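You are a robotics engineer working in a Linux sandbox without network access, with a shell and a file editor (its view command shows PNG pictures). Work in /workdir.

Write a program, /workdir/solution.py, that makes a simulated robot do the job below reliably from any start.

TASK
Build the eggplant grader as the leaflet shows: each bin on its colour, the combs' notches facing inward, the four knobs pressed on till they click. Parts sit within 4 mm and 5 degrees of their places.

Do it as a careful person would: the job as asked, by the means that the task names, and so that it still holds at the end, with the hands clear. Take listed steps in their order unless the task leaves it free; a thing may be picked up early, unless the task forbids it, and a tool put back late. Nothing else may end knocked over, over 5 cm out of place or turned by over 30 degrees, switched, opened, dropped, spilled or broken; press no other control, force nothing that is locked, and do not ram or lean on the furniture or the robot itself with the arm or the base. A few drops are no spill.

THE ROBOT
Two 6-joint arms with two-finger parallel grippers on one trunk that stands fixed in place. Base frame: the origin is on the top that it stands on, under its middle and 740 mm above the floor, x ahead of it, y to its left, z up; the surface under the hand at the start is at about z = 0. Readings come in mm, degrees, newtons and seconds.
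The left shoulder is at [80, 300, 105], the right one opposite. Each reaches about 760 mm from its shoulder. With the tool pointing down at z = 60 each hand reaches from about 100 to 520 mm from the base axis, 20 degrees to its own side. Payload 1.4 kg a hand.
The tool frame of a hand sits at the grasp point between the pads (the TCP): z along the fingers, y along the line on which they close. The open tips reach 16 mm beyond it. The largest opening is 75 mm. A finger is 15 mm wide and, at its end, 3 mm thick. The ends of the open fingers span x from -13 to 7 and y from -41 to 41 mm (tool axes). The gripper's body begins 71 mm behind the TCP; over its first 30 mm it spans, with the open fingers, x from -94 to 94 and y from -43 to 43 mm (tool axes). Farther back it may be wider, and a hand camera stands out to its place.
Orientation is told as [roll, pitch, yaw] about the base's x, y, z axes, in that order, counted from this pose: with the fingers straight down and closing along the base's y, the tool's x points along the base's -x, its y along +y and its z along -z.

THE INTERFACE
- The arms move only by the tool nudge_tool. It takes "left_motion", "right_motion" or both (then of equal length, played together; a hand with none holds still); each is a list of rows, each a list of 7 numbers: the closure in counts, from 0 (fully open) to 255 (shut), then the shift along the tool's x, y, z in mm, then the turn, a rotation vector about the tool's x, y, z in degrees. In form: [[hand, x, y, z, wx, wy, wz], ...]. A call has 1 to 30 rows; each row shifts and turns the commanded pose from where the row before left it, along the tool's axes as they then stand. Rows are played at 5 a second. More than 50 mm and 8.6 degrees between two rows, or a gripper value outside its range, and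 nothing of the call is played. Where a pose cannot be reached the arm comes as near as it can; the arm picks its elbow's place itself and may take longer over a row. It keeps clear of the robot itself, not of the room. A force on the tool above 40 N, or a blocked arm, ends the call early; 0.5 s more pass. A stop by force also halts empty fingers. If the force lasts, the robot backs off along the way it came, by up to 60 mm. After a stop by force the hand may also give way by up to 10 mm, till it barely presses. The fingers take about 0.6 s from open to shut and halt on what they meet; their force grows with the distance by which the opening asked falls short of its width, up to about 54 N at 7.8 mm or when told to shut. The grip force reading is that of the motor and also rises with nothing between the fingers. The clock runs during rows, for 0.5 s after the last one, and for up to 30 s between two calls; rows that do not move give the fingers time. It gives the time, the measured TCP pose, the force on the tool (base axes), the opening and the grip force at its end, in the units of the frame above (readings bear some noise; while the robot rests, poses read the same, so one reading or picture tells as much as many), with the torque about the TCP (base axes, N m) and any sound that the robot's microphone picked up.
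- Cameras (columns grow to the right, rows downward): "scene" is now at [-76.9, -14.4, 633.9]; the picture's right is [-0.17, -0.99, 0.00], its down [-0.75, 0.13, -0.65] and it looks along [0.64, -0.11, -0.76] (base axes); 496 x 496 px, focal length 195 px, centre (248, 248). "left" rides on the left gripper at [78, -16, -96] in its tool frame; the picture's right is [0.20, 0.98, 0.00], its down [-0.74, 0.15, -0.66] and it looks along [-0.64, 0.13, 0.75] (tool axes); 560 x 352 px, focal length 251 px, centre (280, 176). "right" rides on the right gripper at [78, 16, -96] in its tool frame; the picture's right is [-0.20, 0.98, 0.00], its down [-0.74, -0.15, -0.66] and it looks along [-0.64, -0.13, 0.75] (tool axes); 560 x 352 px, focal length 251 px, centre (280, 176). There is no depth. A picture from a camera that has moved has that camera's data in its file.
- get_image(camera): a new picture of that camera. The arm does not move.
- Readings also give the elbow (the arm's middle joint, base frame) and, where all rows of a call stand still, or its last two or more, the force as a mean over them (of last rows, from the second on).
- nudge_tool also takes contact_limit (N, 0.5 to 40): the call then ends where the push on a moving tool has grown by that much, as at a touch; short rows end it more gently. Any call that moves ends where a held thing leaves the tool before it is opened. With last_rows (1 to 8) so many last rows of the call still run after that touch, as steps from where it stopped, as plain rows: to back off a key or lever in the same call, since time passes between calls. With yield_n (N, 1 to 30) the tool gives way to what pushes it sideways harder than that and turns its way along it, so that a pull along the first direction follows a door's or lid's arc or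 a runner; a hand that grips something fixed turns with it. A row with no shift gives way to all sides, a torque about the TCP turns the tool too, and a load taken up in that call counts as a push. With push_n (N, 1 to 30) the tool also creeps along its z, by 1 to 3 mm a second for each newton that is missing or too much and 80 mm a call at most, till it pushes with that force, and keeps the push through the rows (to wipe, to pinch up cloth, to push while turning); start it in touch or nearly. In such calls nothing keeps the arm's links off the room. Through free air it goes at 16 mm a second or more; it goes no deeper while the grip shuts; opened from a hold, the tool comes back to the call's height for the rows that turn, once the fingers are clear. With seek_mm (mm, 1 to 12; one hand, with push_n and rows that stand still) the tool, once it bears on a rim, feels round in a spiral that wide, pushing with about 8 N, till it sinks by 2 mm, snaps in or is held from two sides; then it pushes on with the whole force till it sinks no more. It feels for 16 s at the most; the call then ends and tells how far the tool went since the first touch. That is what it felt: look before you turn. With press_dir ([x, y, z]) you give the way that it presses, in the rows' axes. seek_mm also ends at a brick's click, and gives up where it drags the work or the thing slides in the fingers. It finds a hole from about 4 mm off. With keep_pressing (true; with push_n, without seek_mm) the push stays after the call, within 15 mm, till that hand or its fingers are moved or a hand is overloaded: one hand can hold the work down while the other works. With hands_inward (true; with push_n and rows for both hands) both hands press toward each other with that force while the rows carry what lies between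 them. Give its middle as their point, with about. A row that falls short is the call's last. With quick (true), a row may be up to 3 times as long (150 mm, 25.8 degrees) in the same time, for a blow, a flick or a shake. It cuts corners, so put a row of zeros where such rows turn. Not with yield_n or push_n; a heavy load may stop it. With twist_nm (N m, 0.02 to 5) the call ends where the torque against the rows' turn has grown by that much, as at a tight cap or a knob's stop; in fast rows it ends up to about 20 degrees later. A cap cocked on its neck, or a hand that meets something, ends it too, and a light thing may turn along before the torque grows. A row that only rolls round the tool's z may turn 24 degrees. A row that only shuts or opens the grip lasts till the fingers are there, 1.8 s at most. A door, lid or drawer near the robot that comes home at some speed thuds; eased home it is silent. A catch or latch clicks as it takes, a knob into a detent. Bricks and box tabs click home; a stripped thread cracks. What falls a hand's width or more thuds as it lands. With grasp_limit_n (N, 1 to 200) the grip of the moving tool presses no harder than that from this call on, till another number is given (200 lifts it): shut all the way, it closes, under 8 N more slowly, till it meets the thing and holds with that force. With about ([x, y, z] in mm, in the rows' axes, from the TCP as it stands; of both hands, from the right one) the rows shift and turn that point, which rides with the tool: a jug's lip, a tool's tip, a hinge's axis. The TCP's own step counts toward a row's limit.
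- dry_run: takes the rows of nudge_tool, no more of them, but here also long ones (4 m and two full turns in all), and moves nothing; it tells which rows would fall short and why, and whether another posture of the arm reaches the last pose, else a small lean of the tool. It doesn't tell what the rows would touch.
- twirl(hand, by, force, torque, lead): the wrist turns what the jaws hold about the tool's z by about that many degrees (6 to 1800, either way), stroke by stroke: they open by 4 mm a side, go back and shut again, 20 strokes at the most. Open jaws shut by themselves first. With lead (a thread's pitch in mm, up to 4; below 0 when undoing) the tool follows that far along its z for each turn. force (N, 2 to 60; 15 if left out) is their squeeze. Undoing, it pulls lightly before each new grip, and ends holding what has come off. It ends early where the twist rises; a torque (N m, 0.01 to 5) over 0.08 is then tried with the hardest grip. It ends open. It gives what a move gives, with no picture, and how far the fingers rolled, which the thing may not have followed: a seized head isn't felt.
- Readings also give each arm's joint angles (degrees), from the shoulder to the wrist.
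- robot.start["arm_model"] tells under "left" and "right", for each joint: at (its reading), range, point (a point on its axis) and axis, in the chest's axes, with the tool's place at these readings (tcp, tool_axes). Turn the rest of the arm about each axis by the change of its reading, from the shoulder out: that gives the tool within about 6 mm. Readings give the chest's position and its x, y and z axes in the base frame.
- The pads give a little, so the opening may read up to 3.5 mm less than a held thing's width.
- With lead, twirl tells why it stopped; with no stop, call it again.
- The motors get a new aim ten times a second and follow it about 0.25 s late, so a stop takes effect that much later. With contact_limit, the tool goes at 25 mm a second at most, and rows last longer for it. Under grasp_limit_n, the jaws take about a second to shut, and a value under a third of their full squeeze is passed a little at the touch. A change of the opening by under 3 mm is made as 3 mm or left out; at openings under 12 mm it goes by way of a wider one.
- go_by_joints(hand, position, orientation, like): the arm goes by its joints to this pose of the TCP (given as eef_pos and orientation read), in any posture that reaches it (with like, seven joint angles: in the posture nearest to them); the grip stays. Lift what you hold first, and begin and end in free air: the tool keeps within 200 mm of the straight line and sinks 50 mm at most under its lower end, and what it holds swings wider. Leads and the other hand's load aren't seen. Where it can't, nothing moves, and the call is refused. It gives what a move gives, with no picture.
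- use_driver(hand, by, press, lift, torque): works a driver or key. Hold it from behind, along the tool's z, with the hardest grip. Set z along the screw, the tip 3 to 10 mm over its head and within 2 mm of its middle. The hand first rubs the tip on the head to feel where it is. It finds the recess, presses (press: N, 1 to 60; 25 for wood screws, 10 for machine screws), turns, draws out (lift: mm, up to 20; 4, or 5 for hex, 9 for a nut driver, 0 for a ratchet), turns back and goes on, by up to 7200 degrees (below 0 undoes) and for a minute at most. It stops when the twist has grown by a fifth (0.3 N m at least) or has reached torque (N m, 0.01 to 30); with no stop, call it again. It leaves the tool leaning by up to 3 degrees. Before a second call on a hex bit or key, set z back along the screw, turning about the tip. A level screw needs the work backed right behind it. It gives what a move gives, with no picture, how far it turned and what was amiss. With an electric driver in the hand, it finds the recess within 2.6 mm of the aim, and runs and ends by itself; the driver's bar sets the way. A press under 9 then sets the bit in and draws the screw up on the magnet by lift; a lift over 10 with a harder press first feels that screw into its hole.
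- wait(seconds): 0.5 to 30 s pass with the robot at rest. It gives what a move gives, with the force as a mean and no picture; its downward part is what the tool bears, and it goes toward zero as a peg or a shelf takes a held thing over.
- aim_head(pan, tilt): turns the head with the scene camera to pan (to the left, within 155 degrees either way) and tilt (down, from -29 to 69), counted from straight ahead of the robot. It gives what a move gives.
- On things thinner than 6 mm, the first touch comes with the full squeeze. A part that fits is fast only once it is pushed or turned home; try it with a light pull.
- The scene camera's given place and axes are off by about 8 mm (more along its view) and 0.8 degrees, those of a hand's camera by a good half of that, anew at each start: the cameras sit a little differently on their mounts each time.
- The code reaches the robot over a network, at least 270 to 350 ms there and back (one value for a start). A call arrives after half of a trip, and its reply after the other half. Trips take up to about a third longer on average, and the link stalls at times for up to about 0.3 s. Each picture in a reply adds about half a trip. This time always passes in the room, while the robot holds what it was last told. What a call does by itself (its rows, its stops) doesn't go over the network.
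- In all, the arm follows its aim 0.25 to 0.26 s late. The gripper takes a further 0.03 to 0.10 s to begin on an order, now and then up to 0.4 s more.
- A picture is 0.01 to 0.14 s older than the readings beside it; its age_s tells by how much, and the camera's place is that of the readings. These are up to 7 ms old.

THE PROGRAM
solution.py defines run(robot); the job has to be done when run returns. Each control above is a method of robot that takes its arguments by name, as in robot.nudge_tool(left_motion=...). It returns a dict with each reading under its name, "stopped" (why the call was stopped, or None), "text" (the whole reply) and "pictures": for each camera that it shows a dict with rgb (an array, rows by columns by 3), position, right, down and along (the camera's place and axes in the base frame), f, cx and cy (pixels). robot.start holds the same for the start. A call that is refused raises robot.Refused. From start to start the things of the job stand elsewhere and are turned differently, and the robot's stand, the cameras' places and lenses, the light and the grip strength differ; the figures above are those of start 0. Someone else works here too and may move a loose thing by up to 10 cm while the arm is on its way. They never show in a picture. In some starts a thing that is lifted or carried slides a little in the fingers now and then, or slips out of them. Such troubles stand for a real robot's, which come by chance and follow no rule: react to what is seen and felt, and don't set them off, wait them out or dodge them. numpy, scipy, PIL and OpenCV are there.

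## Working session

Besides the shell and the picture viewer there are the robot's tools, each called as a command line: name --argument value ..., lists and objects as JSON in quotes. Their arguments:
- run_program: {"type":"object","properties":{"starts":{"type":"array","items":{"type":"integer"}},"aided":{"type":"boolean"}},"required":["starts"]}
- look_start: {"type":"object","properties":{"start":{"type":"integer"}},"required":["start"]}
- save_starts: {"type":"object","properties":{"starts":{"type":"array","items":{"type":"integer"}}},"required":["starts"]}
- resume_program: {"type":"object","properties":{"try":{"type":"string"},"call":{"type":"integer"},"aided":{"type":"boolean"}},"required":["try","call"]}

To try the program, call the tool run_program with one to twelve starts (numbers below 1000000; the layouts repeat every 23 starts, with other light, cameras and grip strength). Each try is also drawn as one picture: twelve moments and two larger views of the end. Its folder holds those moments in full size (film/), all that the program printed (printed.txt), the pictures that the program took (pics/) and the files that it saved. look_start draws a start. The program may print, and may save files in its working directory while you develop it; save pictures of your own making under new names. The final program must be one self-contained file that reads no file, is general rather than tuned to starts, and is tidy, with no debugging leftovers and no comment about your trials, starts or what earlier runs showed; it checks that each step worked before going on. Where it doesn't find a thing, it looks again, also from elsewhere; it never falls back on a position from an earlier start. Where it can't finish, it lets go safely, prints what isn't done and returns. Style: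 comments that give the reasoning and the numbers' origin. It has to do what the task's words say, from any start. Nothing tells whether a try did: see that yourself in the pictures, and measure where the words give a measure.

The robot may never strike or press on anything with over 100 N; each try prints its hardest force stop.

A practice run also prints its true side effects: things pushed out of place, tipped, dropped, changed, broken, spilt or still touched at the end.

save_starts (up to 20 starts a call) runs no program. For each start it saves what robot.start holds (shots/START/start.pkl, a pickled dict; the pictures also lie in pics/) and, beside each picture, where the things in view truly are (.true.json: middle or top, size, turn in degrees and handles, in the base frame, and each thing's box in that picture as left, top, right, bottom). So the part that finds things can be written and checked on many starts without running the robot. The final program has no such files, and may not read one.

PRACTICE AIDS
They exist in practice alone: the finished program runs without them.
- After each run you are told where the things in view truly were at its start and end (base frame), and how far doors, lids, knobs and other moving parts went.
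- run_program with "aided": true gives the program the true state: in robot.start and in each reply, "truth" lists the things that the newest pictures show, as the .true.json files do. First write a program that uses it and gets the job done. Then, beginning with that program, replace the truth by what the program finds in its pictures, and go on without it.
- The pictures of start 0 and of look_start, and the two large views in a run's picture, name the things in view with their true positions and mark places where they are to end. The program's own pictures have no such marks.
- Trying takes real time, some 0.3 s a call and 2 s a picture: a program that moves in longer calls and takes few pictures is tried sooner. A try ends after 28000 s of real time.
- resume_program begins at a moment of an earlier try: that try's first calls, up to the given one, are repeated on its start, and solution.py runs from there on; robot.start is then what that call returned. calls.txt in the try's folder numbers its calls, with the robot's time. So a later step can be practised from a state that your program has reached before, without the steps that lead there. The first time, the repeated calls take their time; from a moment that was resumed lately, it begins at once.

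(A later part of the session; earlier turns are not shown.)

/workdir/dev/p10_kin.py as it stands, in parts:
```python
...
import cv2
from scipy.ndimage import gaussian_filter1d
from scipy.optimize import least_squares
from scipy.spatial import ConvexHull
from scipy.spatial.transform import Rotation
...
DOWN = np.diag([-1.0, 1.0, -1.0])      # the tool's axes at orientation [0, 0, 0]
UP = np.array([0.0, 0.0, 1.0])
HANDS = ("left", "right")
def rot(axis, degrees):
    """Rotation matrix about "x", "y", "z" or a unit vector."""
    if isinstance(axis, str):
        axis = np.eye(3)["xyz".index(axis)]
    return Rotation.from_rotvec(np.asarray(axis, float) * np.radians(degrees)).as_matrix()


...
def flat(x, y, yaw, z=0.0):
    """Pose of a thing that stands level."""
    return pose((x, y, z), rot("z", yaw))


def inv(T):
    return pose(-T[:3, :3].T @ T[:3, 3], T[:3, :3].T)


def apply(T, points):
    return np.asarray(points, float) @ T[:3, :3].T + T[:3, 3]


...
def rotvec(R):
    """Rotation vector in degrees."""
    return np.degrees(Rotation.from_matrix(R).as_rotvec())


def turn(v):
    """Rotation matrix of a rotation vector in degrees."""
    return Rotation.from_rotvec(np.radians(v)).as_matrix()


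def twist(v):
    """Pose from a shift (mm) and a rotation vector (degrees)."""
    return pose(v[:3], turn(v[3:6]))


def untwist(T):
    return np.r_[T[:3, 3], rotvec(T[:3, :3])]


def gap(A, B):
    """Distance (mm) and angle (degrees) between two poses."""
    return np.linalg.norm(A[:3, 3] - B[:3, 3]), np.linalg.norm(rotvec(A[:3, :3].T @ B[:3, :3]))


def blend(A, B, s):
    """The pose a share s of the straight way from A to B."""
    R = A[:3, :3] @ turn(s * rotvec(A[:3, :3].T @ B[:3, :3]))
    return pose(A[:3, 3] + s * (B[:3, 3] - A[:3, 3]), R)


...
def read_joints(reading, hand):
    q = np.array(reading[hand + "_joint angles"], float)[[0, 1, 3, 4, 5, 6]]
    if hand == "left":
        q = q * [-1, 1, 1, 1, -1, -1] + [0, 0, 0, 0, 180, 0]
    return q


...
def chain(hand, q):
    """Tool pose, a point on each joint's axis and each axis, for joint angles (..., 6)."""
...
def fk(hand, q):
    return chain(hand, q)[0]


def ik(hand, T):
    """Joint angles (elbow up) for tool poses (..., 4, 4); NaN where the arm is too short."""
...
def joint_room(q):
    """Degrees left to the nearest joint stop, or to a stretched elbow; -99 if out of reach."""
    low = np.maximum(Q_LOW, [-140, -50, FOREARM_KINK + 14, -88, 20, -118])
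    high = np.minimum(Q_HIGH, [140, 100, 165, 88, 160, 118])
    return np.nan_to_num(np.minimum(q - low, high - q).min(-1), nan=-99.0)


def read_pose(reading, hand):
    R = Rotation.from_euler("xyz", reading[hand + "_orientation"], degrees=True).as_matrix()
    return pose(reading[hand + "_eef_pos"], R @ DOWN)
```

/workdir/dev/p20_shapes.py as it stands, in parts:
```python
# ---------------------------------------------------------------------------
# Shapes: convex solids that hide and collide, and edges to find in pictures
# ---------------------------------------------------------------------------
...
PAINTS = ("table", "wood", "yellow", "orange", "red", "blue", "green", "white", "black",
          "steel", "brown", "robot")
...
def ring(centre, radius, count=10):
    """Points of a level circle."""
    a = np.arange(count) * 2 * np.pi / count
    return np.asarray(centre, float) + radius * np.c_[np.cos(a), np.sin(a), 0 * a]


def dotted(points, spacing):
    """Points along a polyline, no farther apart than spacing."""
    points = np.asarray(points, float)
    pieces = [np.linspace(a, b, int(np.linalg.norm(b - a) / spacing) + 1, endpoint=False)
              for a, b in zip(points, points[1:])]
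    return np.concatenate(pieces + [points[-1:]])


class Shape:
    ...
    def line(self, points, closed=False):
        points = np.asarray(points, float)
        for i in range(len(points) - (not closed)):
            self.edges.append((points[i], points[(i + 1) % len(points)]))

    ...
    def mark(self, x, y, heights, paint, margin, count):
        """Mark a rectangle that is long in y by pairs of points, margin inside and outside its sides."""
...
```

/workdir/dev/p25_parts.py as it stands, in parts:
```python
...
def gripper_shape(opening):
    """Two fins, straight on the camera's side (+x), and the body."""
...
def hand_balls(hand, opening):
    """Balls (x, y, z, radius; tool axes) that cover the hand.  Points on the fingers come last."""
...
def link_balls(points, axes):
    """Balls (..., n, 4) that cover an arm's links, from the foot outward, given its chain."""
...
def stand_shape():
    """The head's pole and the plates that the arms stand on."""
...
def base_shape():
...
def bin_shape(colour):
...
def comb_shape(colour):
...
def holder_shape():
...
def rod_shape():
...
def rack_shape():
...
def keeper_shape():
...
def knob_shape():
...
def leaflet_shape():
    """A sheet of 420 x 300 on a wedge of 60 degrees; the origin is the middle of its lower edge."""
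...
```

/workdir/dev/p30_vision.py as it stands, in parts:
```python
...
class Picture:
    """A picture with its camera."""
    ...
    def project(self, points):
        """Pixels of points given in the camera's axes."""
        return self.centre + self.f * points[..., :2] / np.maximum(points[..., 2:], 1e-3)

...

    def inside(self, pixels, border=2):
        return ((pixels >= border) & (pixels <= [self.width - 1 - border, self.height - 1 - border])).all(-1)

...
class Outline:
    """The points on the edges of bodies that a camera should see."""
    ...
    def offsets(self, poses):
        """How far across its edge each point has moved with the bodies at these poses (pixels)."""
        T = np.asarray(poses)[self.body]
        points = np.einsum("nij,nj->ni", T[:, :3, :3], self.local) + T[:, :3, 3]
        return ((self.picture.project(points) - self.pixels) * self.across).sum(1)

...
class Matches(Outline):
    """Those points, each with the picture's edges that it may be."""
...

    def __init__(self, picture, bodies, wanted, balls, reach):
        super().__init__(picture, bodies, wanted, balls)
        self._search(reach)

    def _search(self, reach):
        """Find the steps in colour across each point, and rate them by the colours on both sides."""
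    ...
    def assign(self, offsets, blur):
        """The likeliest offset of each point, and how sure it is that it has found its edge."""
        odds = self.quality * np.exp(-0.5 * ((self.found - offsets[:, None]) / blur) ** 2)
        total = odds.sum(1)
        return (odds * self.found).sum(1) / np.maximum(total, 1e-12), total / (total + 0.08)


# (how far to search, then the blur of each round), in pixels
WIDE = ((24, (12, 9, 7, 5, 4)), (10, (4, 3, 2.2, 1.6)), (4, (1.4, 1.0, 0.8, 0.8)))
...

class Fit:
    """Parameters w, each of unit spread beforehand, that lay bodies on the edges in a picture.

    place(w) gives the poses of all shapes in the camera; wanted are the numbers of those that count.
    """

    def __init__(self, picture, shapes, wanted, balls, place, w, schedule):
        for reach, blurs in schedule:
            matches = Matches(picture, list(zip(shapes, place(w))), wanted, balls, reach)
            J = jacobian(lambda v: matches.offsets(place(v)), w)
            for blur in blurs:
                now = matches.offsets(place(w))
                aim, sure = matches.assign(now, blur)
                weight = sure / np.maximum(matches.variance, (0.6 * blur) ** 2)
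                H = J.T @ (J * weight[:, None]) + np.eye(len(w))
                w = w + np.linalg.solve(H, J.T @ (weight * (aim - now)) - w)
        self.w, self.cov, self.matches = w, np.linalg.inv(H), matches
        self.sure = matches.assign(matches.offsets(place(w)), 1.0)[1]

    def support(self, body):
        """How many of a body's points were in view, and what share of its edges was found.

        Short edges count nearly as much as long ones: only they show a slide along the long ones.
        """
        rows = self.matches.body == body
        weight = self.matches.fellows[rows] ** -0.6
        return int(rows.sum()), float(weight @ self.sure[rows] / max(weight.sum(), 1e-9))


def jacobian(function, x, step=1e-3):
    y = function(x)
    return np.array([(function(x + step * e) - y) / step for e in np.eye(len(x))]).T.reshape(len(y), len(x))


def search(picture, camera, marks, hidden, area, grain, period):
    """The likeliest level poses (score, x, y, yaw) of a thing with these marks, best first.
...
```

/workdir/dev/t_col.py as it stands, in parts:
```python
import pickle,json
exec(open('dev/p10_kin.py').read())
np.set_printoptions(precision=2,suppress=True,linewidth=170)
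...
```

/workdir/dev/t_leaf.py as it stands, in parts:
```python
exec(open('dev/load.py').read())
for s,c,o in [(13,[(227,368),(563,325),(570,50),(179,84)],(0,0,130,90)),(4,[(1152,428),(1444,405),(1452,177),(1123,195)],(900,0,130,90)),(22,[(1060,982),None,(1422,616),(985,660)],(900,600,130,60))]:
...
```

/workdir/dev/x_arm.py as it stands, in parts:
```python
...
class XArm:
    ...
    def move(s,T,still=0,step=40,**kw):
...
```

```bash
cd /workdir && python - <<'E'
s=open('dev/p10_kin.py').read()
s=s.replace('''from scipy.ndimage import gaussian_filter1d
from scipy.optimize import least_squares
''','''from scipy.linalg import block_diag
from scipy.ndimage import gaussian_filter1d
from scipy.sparse.csgraph import dijkstra
''')
s=s.replace('''    return Rotation.from_rotvec(np.asarray(axis, float) * np.radians(degrees)).as_matrix()
''','''    return turn(np.asarray(axis, float) * degrees)
''')
s=s.replace('''    return np.degrees(Rotation.from_matrix(R).as_rotvec())
''','''    if np.trace(R) < 2.9:
        return np.degrees(Rotation.from_matrix(R).as_rotvec())
    v = np.array([R[2, 1] - R[1, 2], R[0, 2] - R[2, 0], R[1, 0] - R[0, 1]]) / 2      # far quicker
    return np.degrees(v * (1 + v @ v / 6 + 0.075 * (v @ v) ** 2))
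''')
s=s.replace('''    return Rotation.from_rotvec(np.radians(v)).as_matrix()
''','''    return cv2.Rodrigues(np.radians(np.array(v, float)))[0]
''')
open('dev/p10_kin.py','w').write(s)
s=open('dev/p30_vision.py').read()
i=s.index('# (how far to search');j=s.index('    def support(')
s=s[:i]+'''class Fit:
    """Parameters w, each of unit spread beforehand, that lay bodies on the edges in a picture.

    place(w) gives the poses of all shapes in the camera; wanted are the numbers of those that count.
    Each point first takes any edge within blur pixels, or its own uncertainty; then ever nearer ones.
    """

    FINAL_BLUR = 0.8

    def __init__(self, picture, shapes, wanted, balls, place, size, blur):
        w, fine = np.zeros(size), False
        for count in range(4):
            matches = Matches(picture, list(zip(shapes, place(w))), wanted, balls)
            J = jacobian(lambda v: matches.offsets(place(v)), w)
            leeway = 1 + 2.5 * np.linalg.norm(J, axis=1)
            blur = min(blur, leeway.max(initial=1))
            fine = blur < 1.5
            matches.search(int(2 * blur) + 2)
            for _ in range(4):
                now = matches.offsets(place(w))
                aim, sure = matches.assign(now, np.minimum(blur, leeway))
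                weight = sure / np.maximum(matches.variance, (0.6 * np.minimum(blur, leeway)) ** 2)
                H = J.T @ (J * weight[:, None]) + np.eye(size)
                w = w + np.linalg.solve(H, J.T @ (weight * (aim - now)) - w)
                blur = max(0.75 * blur, self.FINAL_BLUR)
            if fine and count:
                break
        self.w, self.cov, self.matches = w, np.linalg.inv(H), matches
        self.sure = matches.assign(matches.offsets(place(w)), np.ones(len(J)))[1]

'''+s[j:]
s=s.replace("w, fine = np.zeros(size), False","w = np.zeros(size)")
s=s.replace('''    def __init__(self, picture, bodies, wanted, balls, reach):
        super().__init__(picture, bodies, wanted, balls)
        self._search(reach)

    def _search(self, reach):''','''    def search(self, reach):''')
s=s.replace("offsets[:, None]) / blur) ** 2)","offsets[:, None]) / blur[:, None]) ** 2)")
s=s.replace('''    def support(self, body):
        """How many of a body's points were in view, and what share of its edges was found.
''','''    def support(self, bodies):
        """How many points of these bodies were in view, and what share of their edges was found.
''').replace("rows = self.matches.body == body","rows = np.isin(self.matches.body, bodies)")
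open('dev/p30_vision.py','w').write(s)
E
cat > dev/p40_belief.py <<'E'


# ---------------------------------------------------------------------------
# What is believed: one Kalman filter over the arms' errors and the things' poses
# ---------------------------------------------------------------------------

class GiveUp(Exception):
    """A step cannot be done."""


class Belief:
    """Mean x and covariance P.  Functions of x come with the entries that they use."""

    def __init__(self):
        self.x, self.P = np.zeros(0), np.zeros((0, 0))

    def add(self, spread):
        block = len(self.x) + np.arange(len(spread))
        self.x = np.r_[self.x, np.zeros(len(spread))]
        self.P = block_diag(self.P, np.diag(np.square(spread)))
        return block

    def loosen(self, block, spread):
        self.P[block, block] += np.square(spread)

    def fade(self, block, keep, spread):
        """Forget all but a share of what is known beyond the block's usual spread."""
        self.x[block] *= keep
        self.P[block] *= keep
        self.P[:, block] *= keep
        self.loosen(block, np.sqrt(1 - keep ** 2) * np.asarray(spread))

    def slopes(self, function, used):
        def of_used(values):
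            x = self.x.copy()
            x[used] = values
            return function(x)

        A = np.zeros((len(function(self.x)), len(self.x)))
        A[:, used] = jacobian(of_used, self.x[used])
        return A

    def covariance(self, function, used):
        A = self.slopes(function, used)
        return A @ self.P @ A.T

    def directions(self, function, used):
        """Columns D such that x + D w, with w of unit spread, covers all that function can tell."""
        A = self.slopes(function, used)
        values, vectors = np.linalg.eigh(A @ self.P @ A.T)
        return self.P @ A.T @ vectors[:, values > 1e-5] / np.sqrt(values[values > 1e-5])

    def take(self, D, w, cov):
        self.x = self.x + D @ w
        self.P = self.P - D @ (np.eye(len(w)) - cov) @ D.T

    def require(self, function, used):
        """Learn that function(x) is 0, give or take 1."""
        D = self.directions(function, used)
        w = np.zeros(D.shape[1])
        for _ in range(3):
            J = jacobian(lambda v: function(self.x + D @ v), w)
            H = J.T @ J + np.eye(len(w))
            w = w - np.linalg.solve(H, J.T @ function(self.x + D @ w) + w)
        self.take(D, w, np.linalg.inv(H))


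def spread(across, up, tilt, yaw):
    """Spreads of a pose (mm, degrees) for a parent whose z is up."""
    return np.array([across, across, up, tilt, tilt, yaw], float)


def difference(A, B):
    """Shift and turn from pose B to pose A, along the axes that both are given in."""
    return np.r_[A[:3, 3] - B[:3, 3], rotvec(A[:3, :3] @ B[:3, :3].T)]


class Thing:
    """Something whose pose is believed relative to its parent: a thing, a hand, or the table (None)."""

    def __init__(self, belief, name, shape, grain=4.0, period=180.0):
        self.belief, self.name, self.shape = belief, name, shape
        self.grain, self.period = grain, period      # step of a search for it; its yaw's period
        self.block = belief.add(np.zeros(6))
        self.parent = self.anchor = None
        self.seen = False                            # whether the newest picture showed it there
        self.missed = False                          # whether a picture showed that it is not there

    def found(self):
        return self.anchor is not None and (not isinstance(self.parent, Thing) or self.parent.found())

    def relative(self, x=None):
        v = (self.belief.x if x is None else x)[self.block]
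        return pose(self.anchor[:3, 3] + v[:3], turn(v[3:]) @ self.anchor[:3, :3])

    def pose(self, x=None):
        return self.parent.pose(x) @ self.relative(x) if self.parent else self.relative(x)

    def used(self):
        return np.r_[self.block, self.parent.used()] if self.parent else self.block

    def put(self, parent, T, unsure):
        self.parent, self.anchor = parent, T
        self.belief.fade(self.block, 0.0, unsure)

    def attach(self, parent, turned=np.eye(4)):
        """Change the parent (and the own axes, for ones that look alike), keeping what is known."""
        def relative(x):
            return (inv(parent.pose(x)) if parent else np.eye(4)) @ self.pose(x) @ turned

        belief, anchor = self.belief, relative(self.belief.x)
        F = np.eye(len(belief.x))
        F[self.block] = belief.slopes(lambda x: difference(relative(x), anchor), uses(self, parent))
        belief.P = F @ belief.P @ F.T
        belief.x[self.block] = 0
        self.parent, self.anchor = parent, anchor

    def loosen(self, unsure):
        self.belief.loosen(self.block, unsure)

    def rests_at(self, height):
        """Learn that it stands level on its parent."""
        def off(x):
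            T = self.relative(x)
            return np.r_[(T[2, 3] - height) / 0.15, T[:2, 2] / np.radians(0.1)]

        self.belief.require(off, self.block)


def uses(*owners):
    return np.unique(np.concatenate([owner.used() for owner in owners if owner]))


class Head:
    """The scene camera."""

    name = "scene"

    def __init__(self, belief, start):
        self.belief = belief
        self.picture = Picture(start["pictures"]["scene"])
        self.mount = belief.add([6, 6, 9, 0.8, 0.8, 0.8])          # as the interface tells
        self.play = belief.add(np.zeros(6))

    def camera(self, x=None):
        x = self.belief.x if x is None else x
        return self.picture.camera @ twist(x[self.mount] + x[self.play])

    def used(self):
        return np.r_[self.mount, self.play]

    def shake(self, share=1.0):
        self.belief.fade(self.play, 0.0, share * np.array([1, 1, 1, 0.2, 0.2, 0.2]))
E
cat > dev/p50_arm.py <<'E'


# ---------------------------------------------------------------------------
# An arm: where its tool truly is, and how to get it somewhere
# ---------------------------------------------------------------------------

# The true joint angles differ from the read ones (degrees; from pictures of a known board) by
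JOINT_OFFSET = [2.0, 2.0, 2.0, 3.0, 2.5, 3.0]        # a fixed amount,
SAG = np.array([0, 0.07, 0.4, 0.5, 0.5, 0.5])        # this much for each N m of weight,
DRIFT = np.array([0.15, 0.15, 0.2, 0.25, 0.2, 0.25])  # a rest that changes with the posture,
PLAY = np.array([0.12, 0.03, 0.03, 0.04, 0.06, 0.08])  # and backlash, anew after each move.
LINK_MASSES = (1.4, 1.0, 0.5, 0.9)                   # kg: upper arm, forearm, wrist, hand
FRICTION_LAG = [0.2, 0.35, 0.35, 0.4, 0.3, 0.3]      # degrees that a joint trails its command
SLIP = np.array([1, 0.1, 1, 0.2, 1, 0.2])            # a held thing slides along the pads (tool axes)


def weight_moments(hand, q):
    """Moment of the arm's own weight about each joint (N m)."""
    T, points, axes = chain(hand, q)
    centres = [points[1:3].mean(0), points[2:4].mean(0), points[3], apply(T, (-44, 0, -110))]
    moments = np.zeros(6)
    for centre, mass, last in zip(centres, LINK_MASSES, (1, 2, 3, 5)):
        about = np.cross(centre - points, -9.81e-3 * mass * UP)
        moments[:last + 1] += (about * axes).sum(1)[:last + 1]
    return moments


class Arm:
    """Joint angles are the true ones unless they are called read."""

    def __init__(self, robot, belief, hand, on_reply):
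        self.robot, self.belief, self.name, self.on_reply = robot, belief, hand, on_reply
        self.picture = Picture(robot.start["pictures"][hand])
        self.command = read_pose(robot.start, hand)
        self.command_known = False
        self.given_mount = inv(self.command) @ self.picture.camera
        self.read = read_joints(robot.start, hand)
        self.closure = 0
        self.held = None
        self.offset = belief.add(JOINT_OFFSET)
        self.sag = belief.add(0.5 * SAG + 0.02)
        self.drift = belief.add(DRIFT)
        self.play = belief.add(PLAY)
        self.tool = belief.add([0.7, 0.7, 1.5, 0.15, 0.15, 0.15])
        self.mount = belief.add([3, 3, 6, 0.5, 0.5, 0.5])        # as the interface tells
        self.lead = np.zeros(6)                                  # what the command needs on top
        self.lag = np.array(FRICTION_LAG)
        self.note(robot.start)

    # --- where it is

    def note(self, reading):
        read = ik(self.name, read_pose(reading, self.name))      # finer than the angles' own reading
        if np.isnan(read).any():
            read = read_joints(reading, self.name)
        moved = np.abs(read - self.read).max()
        if moved > 0.2:
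            self.belief.fade(self.drift, np.exp(-(moved / 40) ** 1.5), DRIFT)
            self.belief.fade(self.play, np.exp(-moved), PLAY)
            if self.held:
                self.held.loosen(SLIP * min(0.08 + 0.02 * moved, 0.6))
        self.read, self.moments = read, weight_moments(self.name, read)
        self.width = reading[self.name + "_width"]
        self.force = np.array(reading[self.name + "_wrist_force"], float)

    def error(self, x, moments):
        return x[self.offset] + x[self.drift] + x[self.play] + (SAG + x[self.sag]) * moments

    def joints(self, x=None):
        return self.read + self.error(self.belief.x if x is None else x, self.moments)

    def flange(self, x=None):
        return twist((self.belief.x if x is None else x)[self.tool])

    def pose(self, x=None):
        return fk(self.name, self.joints(x)) @ self.flange(x)

    def lens(self, x=None):
        """The camera in the tool's axes."""
        return self.given_mount @ twist((self.belief.x if x is None else x)[self.mount])

    def camera(self, x=None):
        return self.pose(x) @ self.lens(x)

    def used(self):
        return np.r_[self.offset, self.sag, self.drift, self.play, self.tool, self.mount]

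    def shake(self, share=1.0):
        self.belief.loosen(self.drift, share * DRIFT)

    def solve(self, T):
        return ik(self.name, T @ inv(self.flange()))

    def opening(self):
        return round(float(self.width))

    def balls(self):
        """Balls that cover the arm as it stands, in the base frame: links first, fingers last."""
        hand = hand_balls(self.name, self.opening())
        return np.r_[link_balls(*chain(self.name, self.joints())[1:]),
                     np.c_[apply(self.pose(), hand[:, :3]), hand[:, 3]]]

    # --- moving

    def _send(self, rows, **options):
        """Play rows; false if they were cut short, when the command is where the tool stopped."""
        for first in range(0, len(rows), 30):
            reply = self.robot.nudge_tool(**{self.name + "_motion": rows[first:first + 30]}, **options)
            self.on_reply(reply)
            self.told = reply["text"]
            if reply["stopped"] or "out of reach" in reply["text"]:
                self.command, self.command_known = read_pose(reply, self.name), False
                return False
        return True

    def _row(self, step=np.eye(4)):
        return [self.closure] + untwist(step).tolist()

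    def _follow(self, path, **options):
        """Lead the joints along a path, ahead of it by what friction and weight hold them back."""
        rows, before = [], self.joints()
        for q in path:
            read = q - self.error(self.belief.x, weight_moments(self.name, q))
            way = np.tanh((q - before) / 0.1)
            before = np.clip(before, q - 0.5, q + 0.5)
            start, self.command = self.command, fk(self.name, read + self.lead + self.lag * way)
            shift, angle = gap(start, self.command)
            count = int(max(shift / 45, angle / 8)) + 1          # a row may have 50 mm and 8.6 degrees
            poses = [blend(start, self.command, k / count) for k in range(count + 1)]
            rows += [self._row(inv(a) @ b) for a, b in zip(poses, poses[1:])]
        return self._send(rows + [self._row()] * 2, **options), read - self.read, way

    def _learn(self, short, way):
        if np.abs(short).max() < 3:
            self.lead += 0.45 * short
            self.lag = np.clip(self.lag + 0.1 * short * way, 0.1, 1.2)

    def _fix_command(self):
        """Rows are steps from the command, so it has to be known; go_by_joints sets it outright."""
        angles = Rotation.from_matrix(self.command[:3, :3] @ DOWN).as_euler("xyz", degrees=True)
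        try:
            self.on_reply(self.robot.go_by_joints(hand=self.name, position=self.command[:3, 3].tolist(),
                                                  orientation=angles.tolist()))
            self.command_known = True
        except self.robot.Refused:
            pass

    def run_through(self, corners):
        """Go along straight lines in joint space, through free air."""
        if not self.command_known and len(corners) and self.pose()[2, 3] > 60:
            self._fix_command()
        path, start = [], self.joints()
        for end in corners:
            # Gently off and gently to rest, so that the arm doesn't cut corners or shake its load
            count = int(np.ceil(1.4 * max(sweep(self.name, start, end) / 36, np.abs(end - start).max() / 7)))
            shares = 0.5 - 0.5 * np.cos(np.pi * np.arange(1, count + 2) / (count + 1))
            path += [start + s * (end - start) for s in shares]
            start = end
        done, short, way = self._follow(path)
        if done:
            self._learn(short, way)
        return done

    def go(self, T, step=10.0, free=True, **options):
        """Take the tool straight to T, by step mm a row.  Unless free, it may be held back."""
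        start = self.pose()
        shift, angle = gap(start, T)
        count = int(max(shift / step, angle * 4 / step)) + 1
        path = self.solve(np.array([blend(start, T, k / count) for k in range(1, count + 1)]))
        if joint_room(path).min() < -3:
            return False
        done, short, way = self._follow(path, **options)
        if done and free:
            self._learn(short, way)
        return done

    def settle(self, T, within, tries=4):
        """Go to T, and again while friction leaves the tool farther off than within (mm)."""
        for _ in range(tries):
            if not self.go(T):
                return False
            shift, angle = gap(self.pose(), T)
            if max(shift, 1.5 * angle) < within:
                break
        return True

    def open_to(self, opening):
        closure = int(round(255 * (1 - opening / FULL_OPENING)))
        if closure != self.closure:
            self.closure = closure
            self._send([self._row()] * 3)


def sweep(hand, a, b):
    """About how far the tool, or what it holds, goes between two sets of joint angles (mm)."""
    T = fk(hand, np.linspace(a, b, 6))
    return sum(shift + 1.5 * angle for shift, angle in map(gap, T, T[1:]))
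E
cat > dev/p60_world.py <<'E'


# ---------------------------------------------------------------------------
# The world: looking at things, finding them, and keeping clear of them
# ---------------------------------------------------------------------------

TABLE_AREA = ((0, 760), (-720, 580))       # where things are searched for
FREE_AREA = ((-330, 640), (-570, 570))     # clear of walls; more is known to be where things lie
FOUND_SCORE = 0.42                         # of a search; a plain view scores 0.7 and more
GOOD_SHARE = 0.55                          # of a thing's edges; a plain view shows 0.7 and more
LOOK_ALIKE = {"white": ("white", "steel"), "steel": ("white", "steel"), "black": ("black", "brown")}


class World:
    def __init__(self, robot):
        self.robot = robot
        self.belief = Belief()
        self.head = Head(self.belief, robot.start)
        self.arms = [Arm(robot, self.belief, hand, self.note) for hand in HANDS]
        self.things = []
        self.stand = stand_shape()
        self.free_area = np.array(FREE_AREA, float)
        self.random = np.random.default_rng(0)

    def note(self, reply):
        for arm in self.arms:
            arm.note(reply)

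    def other(self, arm):
        return self.arms[arm is self.arms[0]]

    def known(self):
        return [thing for thing in self.things if thing.found()]

    def family(self, thing):
        return [thing] + [t for child in self.things if child.parent is thing for t in self.family(child)]

    def save(self):
        return self.belief.x.copy(), self.belief.P.copy(), [(t.parent, t.anchor) for t in self.things]

    def restore(self, saved):
        self.belief.x, self.belief.P = saved[0].copy(), saved[1].copy()
        for thing, (parent, anchor) in zip(self.things, saved[2]):
            thing.parent, thing.anchor = parent, anchor

    # --- looking

    def snap(self, eye):
        reply = self.robot.get_image(camera=eye.name)
        self.note(reply)
        eye.picture = Picture(reply["pictures"][eye.name])

    def _shapes(self):
        return [t.shape for t in self.known()] + [gripper_shape(arm.opening()) for arm in self.arms] + [self.stand]

    def _poses(self, x=None):
        return np.array([owner.pose(x) for owner in self.known() + self.arms] + [np.eye(4)])

    def _blinds(self, eye, camera):
        """The balls of the arms (up to the hands' bodies) that hide things from a camera."""
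        balls = np.concatenate([arm.balls()[:15 if arm is eye else 22] for arm in self.arms])
        balls[:, :3] = apply(inv(camera), balls[:, :3])
        return balls[np.linalg.norm(balls[:, :3], axis=1) > balls[:, 3] + 10]

    def outline(self, eye, things):
        camera, known = eye.camera(), self.known()
        return Outline(eye.picture, list(zip(self._shapes(), inv(camera) @ self._poses())),
                       [known.index(t) for t in things], self._blinds(eye, camera))

    def measure(self, eye, things, blur=12.0):
        """Fit things to the eye's picture and believe it.  Gives support(things), as of a Fit."""
        belief, known = self.belief, self.known()
        wanted = [known.index(t) for t in things]
        poses = self._poses()

        def place(x):
            for number, thing in zip(wanted, things):
                poses[number] = thing.pose(x)
            if eye in self.arms:
                poses[len(known) + self.arms.index(eye)] = eye.pose(x)
            return inv(eye.camera(x)) @ poses

        before = place(belief.x)
        D = belief.directions(lambda x: np.concatenate([difference(*pair) for pair in
                                                        zip(place(x)[wanted], before[wanted])]), uses(eye, *things))
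        fit = Fit(eye.picture, self._shapes(), wanted, self._blinds(eye, eye.camera()),
                  lambda w: place(belief.x + D @ w), D.shape[1], blur)
        belief.take(D, fit.w, fit.cov)
        return lambda some: fit.support([known.index(t) for t in some])

    def look(self, eye):
        self.snap(eye)
        self.study(eye)

    def study(self, eye):
        """Learn from the eye's picture about all things in it, and notice those that have moved."""
        known = self.known()
        counts = np.bincount(self.outline(eye, known).body, minlength=len(known))
        for thing in known:
            thing.seen = False
        things = [t for t, count in zip(known, counts) if count >= 10]
        if not things:
            return
        saved = self.save()
        support = self.measure(eye, things)
        if support(things)[1] < GOOD_SHARE:        # perhaps it is the camera that is elsewhere
            first = self.save()
            self.restore(saved)
            eye.shake(4)
            shaken, second = self.save(), self.measure(eye, things)
            if second(things)[1] > support(things)[1] + 0.1:
                support, saved = second, shaken
            else:
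                self.restore(first)
        doubtful = [t for t in things if support([t])[1] < GOOD_SHARE]
        if doubtful:
            self.restore(saved)
            if len(doubtful) < len(things):
                self.measure(eye, [t for t in things if t not in doubtful])
        for thing in things:
            count, share = support([thing])
            if thing in doubtful and count >= 10:
                share = self._look_closer(eye, thing)
            thing.seen = share > 0.45 and count >= 10
            thing.missed = share < 0.3 and count >= 20 or thing.missed and not thing.seen

    def _look_closer(self, eye, thing):
        """Try whether a thing has slipped or been moved.  Gives the share of its edges found."""
        saved = self.save()
        share, best = self.measure(eye, [thing])([thing])[1], self.save()
        if share > GOOD_SHARE:
            return share
        self.restore(saved)
        thing.loosen(5 * SLIP if thing.parent in self.arms else spread(4, 3, 2, 2) if thing.parent else spread(5, 0, 0, 3))
        moved = self.measure(eye, [thing])([thing])[1]
        if moved > max(share + 0.15, 0.5):
            return moved
        self.restore(saved)
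        if not thing.parent and self.find(eye, thing, reach=150, share=max(share + 0.2, GOOD_SHARE)):
            return GOOD_SHARE
        self.restore(best if share > 0.4 else saved)
        return share

    def _hidden(self, eye, family):
        """Gives hidden(paint, height): the pixels where other things may hide or mimic such a mark."""
        picture, to_camera = eye.picture, inv(eye.camera())
        robot = np.zeros((picture.height, picture.width), np.uint8)
        for ball in self._blinds(eye, eye.camera()):
            if ball[2] > ball[3] / 2:
                cv2.fillConvexPoly(robot, picture.silhouette(ball[:3] + ball[3] * BALL_CORNERS), 1)
        owners = self.known() + [None] * 3
        solids = [(owner, PAINTS[paint], apply(T, corners))
                  for owner, shape, T in zip(owners, self._shapes(), self._poses()) if owner not in family
                  for corners, paint in zip(shape.corners, shape.paints)]

        def hidden(paint, height):
            mask = robot.copy()
            for owner, other, corners in solids:
                if owner is None or other in LOOK_ALIKE.get(paint, (paint,)) or corners[:, 2].max() > height + 15:
                    seen = apply(to_camera, corners)
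                    if seen[:, 2].max() > 10:
                        cv2.fillConvexPoly(mask, picture.silhouette(seen), 1)
            return cv2.dilate(mask, np.ones((5, 5), np.uint8)) > 0

        return hidden

    def candidates(self, eye, thing, reach=None):
        """Search the eye's picture for a thing on the table, with what lies on it: [(score, pose)]."""
        marks = list(thing.shape.marks)
        for child in self.things:
            if child.parent is thing:
                T = child.relative()
                marks += [(paint, tuple(round(z + T[2, 3]) for z in heights),
                           *apply(T, [(*on, 0), (*beside, 0)])[:, :2]) for paint, heights, on, beside in child.shape.marks]
        height = -thing.shape.low[2]
        marks = [(paint, tuple(z + height for z in heights), *rest) for paint, heights, *rest in marks]
        area = [(c - reach, c + reach) for c in thing.pose()[:2, 3]] if reach else TABLE_AREA
        peaks = search(eye.picture, eye.camera(), marks, self._hidden(eye, self.family(thing)), area,
                       thing.grain, thing.period)
        return [(score, flat(x, y, yaw, height)) for score, x, y, yaw in peaks]

    def find(self, eye, thing, reach=None, share=0.45):
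        """Search for a thing, and believe a place where enough of its edges are found."""
        saved = self.save()
        for score, T in self.candidates(eye, thing, reach):
            if score < FOUND_SCORE:
                break
            thing.put(None, T, spread(15, 0.1, 0.05, 6))
            size = eye.picture.f / np.linalg.norm(eye.camera()[:3, 3] - T[:3, 3])      # pixels a mm
            family = [t for t in self.family(thing) if t.shape.edges]
            count, found = self.measure(eye, family, max(2.0, 1.5 * thing.grain * size))(family)
            if count >= 8 and found > share:
                thing.seen, thing.missed = True, False
                return True
            self.restore(saved)
        return False
E
python - <<'E'
s=open('/workdir/dev/p30_vision.py').read()
s=s.replace('''    def inside(self, pixels''','''    def silhouette(self, corners):
        """Polygon that a convex solid covers; corners behind the camera are drawn in front of it."""
        pixels = self.project(np.maximum(corners, [-np.inf, -np.inf, 8]))
        return cv2.convexHull(np.round(pixels).astype(np.int32))

    def inside(self, pixels''')
open('/workdir/dev/p30_vision.py','w').write(s)
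s=open('/workdir/dev/p20_shapes.py').read()
s=s.replace('''def dotted(''','''BALL_CORNERS = np.concatenate([ring((0, 0, np.sin(a)), np.cos(a)) for a in np.radians([-70, -35, 0, 35, 70])])


def dotted(''')
open('/workdir/dev/p20_shapes.py','w').write(s)
E
cat > dev/load.py <<'E'
import glob,pickle,json,sys,time
for f in sorted(glob.glob('/workdir/dev/p[0-9]*.py')): exec(compile(open(f).read(),f,'exec'))
exec(open('/workdir/dev/draw.py').read())
np.set_printoptions(precision=2,suppress=True,linewidth=190)
class Fake:
    class Refused(Exception): pass
    def __init__(s,n): s.start=pickle.load(open(f'/workdir/shots/{n}/start.pkl','rb'))
def truth(n):
    out={}
    for c in ('scene','left','right'):
        for t in json.load(open(f'/workdir/shots/{n}/pics/000_{c}.true.json'))['things']: out[t['name'],tuple(t['centre'])]=t
    return list(out.values())
E
cat > dev/draw.py <<'E'
def hcat(ims,cols=99):
    h=max(i.shape[0] for i in ims);w=max(i.shape[1] for i in ims);cols=min(cols,len(ims))
    M=np.zeros(((len(ims)+cols-1)//cols*h,cols*w,3),np.uint8)
    for k,i in enumerate(ims): M[k//cols*h:k//cols*h+i.shape[0],k%cols*w:k%cols*w+i.shape[1]]=i
    return M
def overlay(world,eye,scale=2,balls=False):
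    picture=eye.picture;known=world.known();C=eye.camera()
    im=cv2.resize(picture.rgb[...,::-1].astype(np.uint8),None,fx=scale,fy=scale,interpolation=cv2.INTER_CUBIC)
    want=[i for i,t in enumerate(known) if t.shape.edges]
    if not want: return im
    m=Matches(picture,list(zip(world._shapes(),inv(C)@world._poses())),want,world._blinds(eye,C));m.search(4)
    aim,sure=m.assign(np.zeros(len(m.pixels)),np.ones(len(m.pixels)))
    for p,a,w in zip(m.pixels,m.across,sure):
        t=np.array([a[1],-a[0]])*1.1
        ends=[tuple(np.round(((p+k*t+0.5)*scale-0.5)*16).astype(int)) for k in (-1,1)]
        cv2.line(im,*ends,(0,255,0) if w>0.5 else (255,0,255),1,cv2.LINE_AA,4)
    if balls:
        for b in world._blinds(eye,C):
            if b[2]>b[3]: cv2.polylines(im,[picture.silhouette(b[:3]+b[3]*BALL_CORNERS)*scale],True,(0,200,255))
    return im
E
cat > dev/t_find.py <<'E'
exec(open('dev/load.py').read())
def make(w):
    def add(*a,**k):
        t=Thing(w.belief,*a,**k);w.things.append(t);return t
    add('leaflet',leaflet_shape(),6,360);add('base',base_shape(),6,360)
    for c in CELLS: add(c,bin_shape(c),5)
    r=add('rack',rack_shape(),3)
    for x in RACK_SLOTS: add('rod',rod_shape(),3).put(r,pose((x,0,RACK_HEIGHT)),[.7,2,.2,.1,.1,.3])
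    h=add('holder',holder_shape(),4,360)
    add('green',comb_shape('green'),4).put(h,flat(-27,0,0,8),[.8,2,.2,.2,.3,.4]);add('white',comb_shape('white'),4).put(h,flat(27,0,180,8),[.8,2,.2,.2,.3,.4])
    for k in range(2): add('keeper',keeper_shape(),3.5)
    for k in range(4): add('knob',knob_shape(),2.5,1)
out=[]
for s in map(int,sys.argv[1:]):
    w=World(Fake(s));make(w);T=truth(s);t0=time.time();line=[]
    for t in w.things:
        if t.parent: continue
        c=w.candidates(w.head,t);ok=w.find(w.head,t)
        p=t.pose() if ok else c[0][1]
        if t.name=='holder' and ok: p=w.things[12].pose()
        if t.name=='rack' and ok: p=w.things[8].pose()
        d=min(np.hypot(*(np.array(u['centre'][:2])-p[:2,3])) for u in T)
        line.append('%s%s %.2f/%.2f d%.0f'%('' if ok else '!',t.name[:4],c[0][0],c[1][0],d))
    print(s,'%.0fs'%(time.time()-t0),' '.join(line),flush=True)
    out.append(overlay(w,w.head,2,s==0)[200:800,60:960])
cv2.imwrite('v/a.png',hcat(out[:6],2))
E
python dev/t_find.py 0 4 9 11 13 22
```

```text
0 9s leaf 0.76/0.72 d78 base 0.56/0.49 d18 !yell 0.36/0.32 d16 oran 0.66/0.40 d18 !red 0.37/0.36 d22 !blue 0.20/0.20 d329 rack 0.60/0.60 d14 !hold 0.39/0.39 d33 keep 0.96/0.86 d21 keep 0.86/0.71 d22 knob 0.99/0.99 d20 knob 0.99/0.81 d22 knob 0.81/0.59 d64 knob 0.59/0.25 d24
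4 9s leaf 1.00/0.99 d49 base 0.49/0.45 d4 yell 0.50/0.43 d4 oran 0.68/0.47 d5 red 0.46/0.45 d6 blue 0.84/0.67 d10 rack 0.73/0.66 d6 !hold 0.41/0.39 d31 keep 1.00/0.92 d3 keep 0.91/0.70 d4 knob 0.86/0.77 d7 knob 0.76/0.31 d8 !knob 0.24/0.20 d13 !knob 0.24/0.20 d13
9 9s leaf 0.69/0.68 d109 !base 0.34/0.32 d14 yell 0.88/0.52 d9 oran 0.83/0.47 d13 red 0.46/0.45 d56 !blue 0.25/0.24 d32 !rack 0.41/0.40 d99 !hold 0.40/0.37 d140 keep 0.86/0.78 d226 keep 0.90/0.77 d39 knob 0.98/0.97 d19 knob 0.98/0.24 d69 !knob 0.24/0.20 d218 !knob 0.24/0.20 d218
11 9s leaf 0.87/0.83 d176 base 0.69/0.55 d8 !yell 0.39/0.39 d40 oran 0.63/0.42 d13 red 0.72/0.51 d23 !blue 0.20/0.20 d329 rack 0.54/0.51 d12 !hold 0.38/0.37 d313 keep 0.99/0.88 d15 keep 0.88/0.70 d12 knob 0.86/0.59 d13 knob 0.60/0.52 d232 knob 0.52/0.35 d14 !knob 0.20/0.20 d325
13 9s leaf 0.90/0.89 d217 base 0.52/0.49 d5 yell 0.67/0.47 d8 oran 0.67/0.45 d6 !red 0.37/0.32 d146 blue 0.65/0.48 d6 rack 0.66/0.60 d4 !hold 0.43/0.38 d167 keep 0.97/0.71 d7 keep 0.72/0.69 d149 knob 0.89/0.74 d8 knob 0.75/0.70 d6 knob 0.70/0.67 d6 knob 0.68/0.63 d109
22 9s leaf 0.74/0.73 d234 base 0.56/0.51 d14 !yell 0.25/0.25 d238 oran 0.64/0.40 d17 red 0.72/0.62 d22 !blue 0.20/0.20 d338 rack 0.62/0.56 d18 !hold 0.39/0.38 d176 keep 0.87/0.84 d14 keep 0.82/0.76 d15 knob 0.68/0.67 d18 knob 0.68/0.65 d178 knob 0.67/0.43 d18 !knob 0.41/0.37 d221
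```

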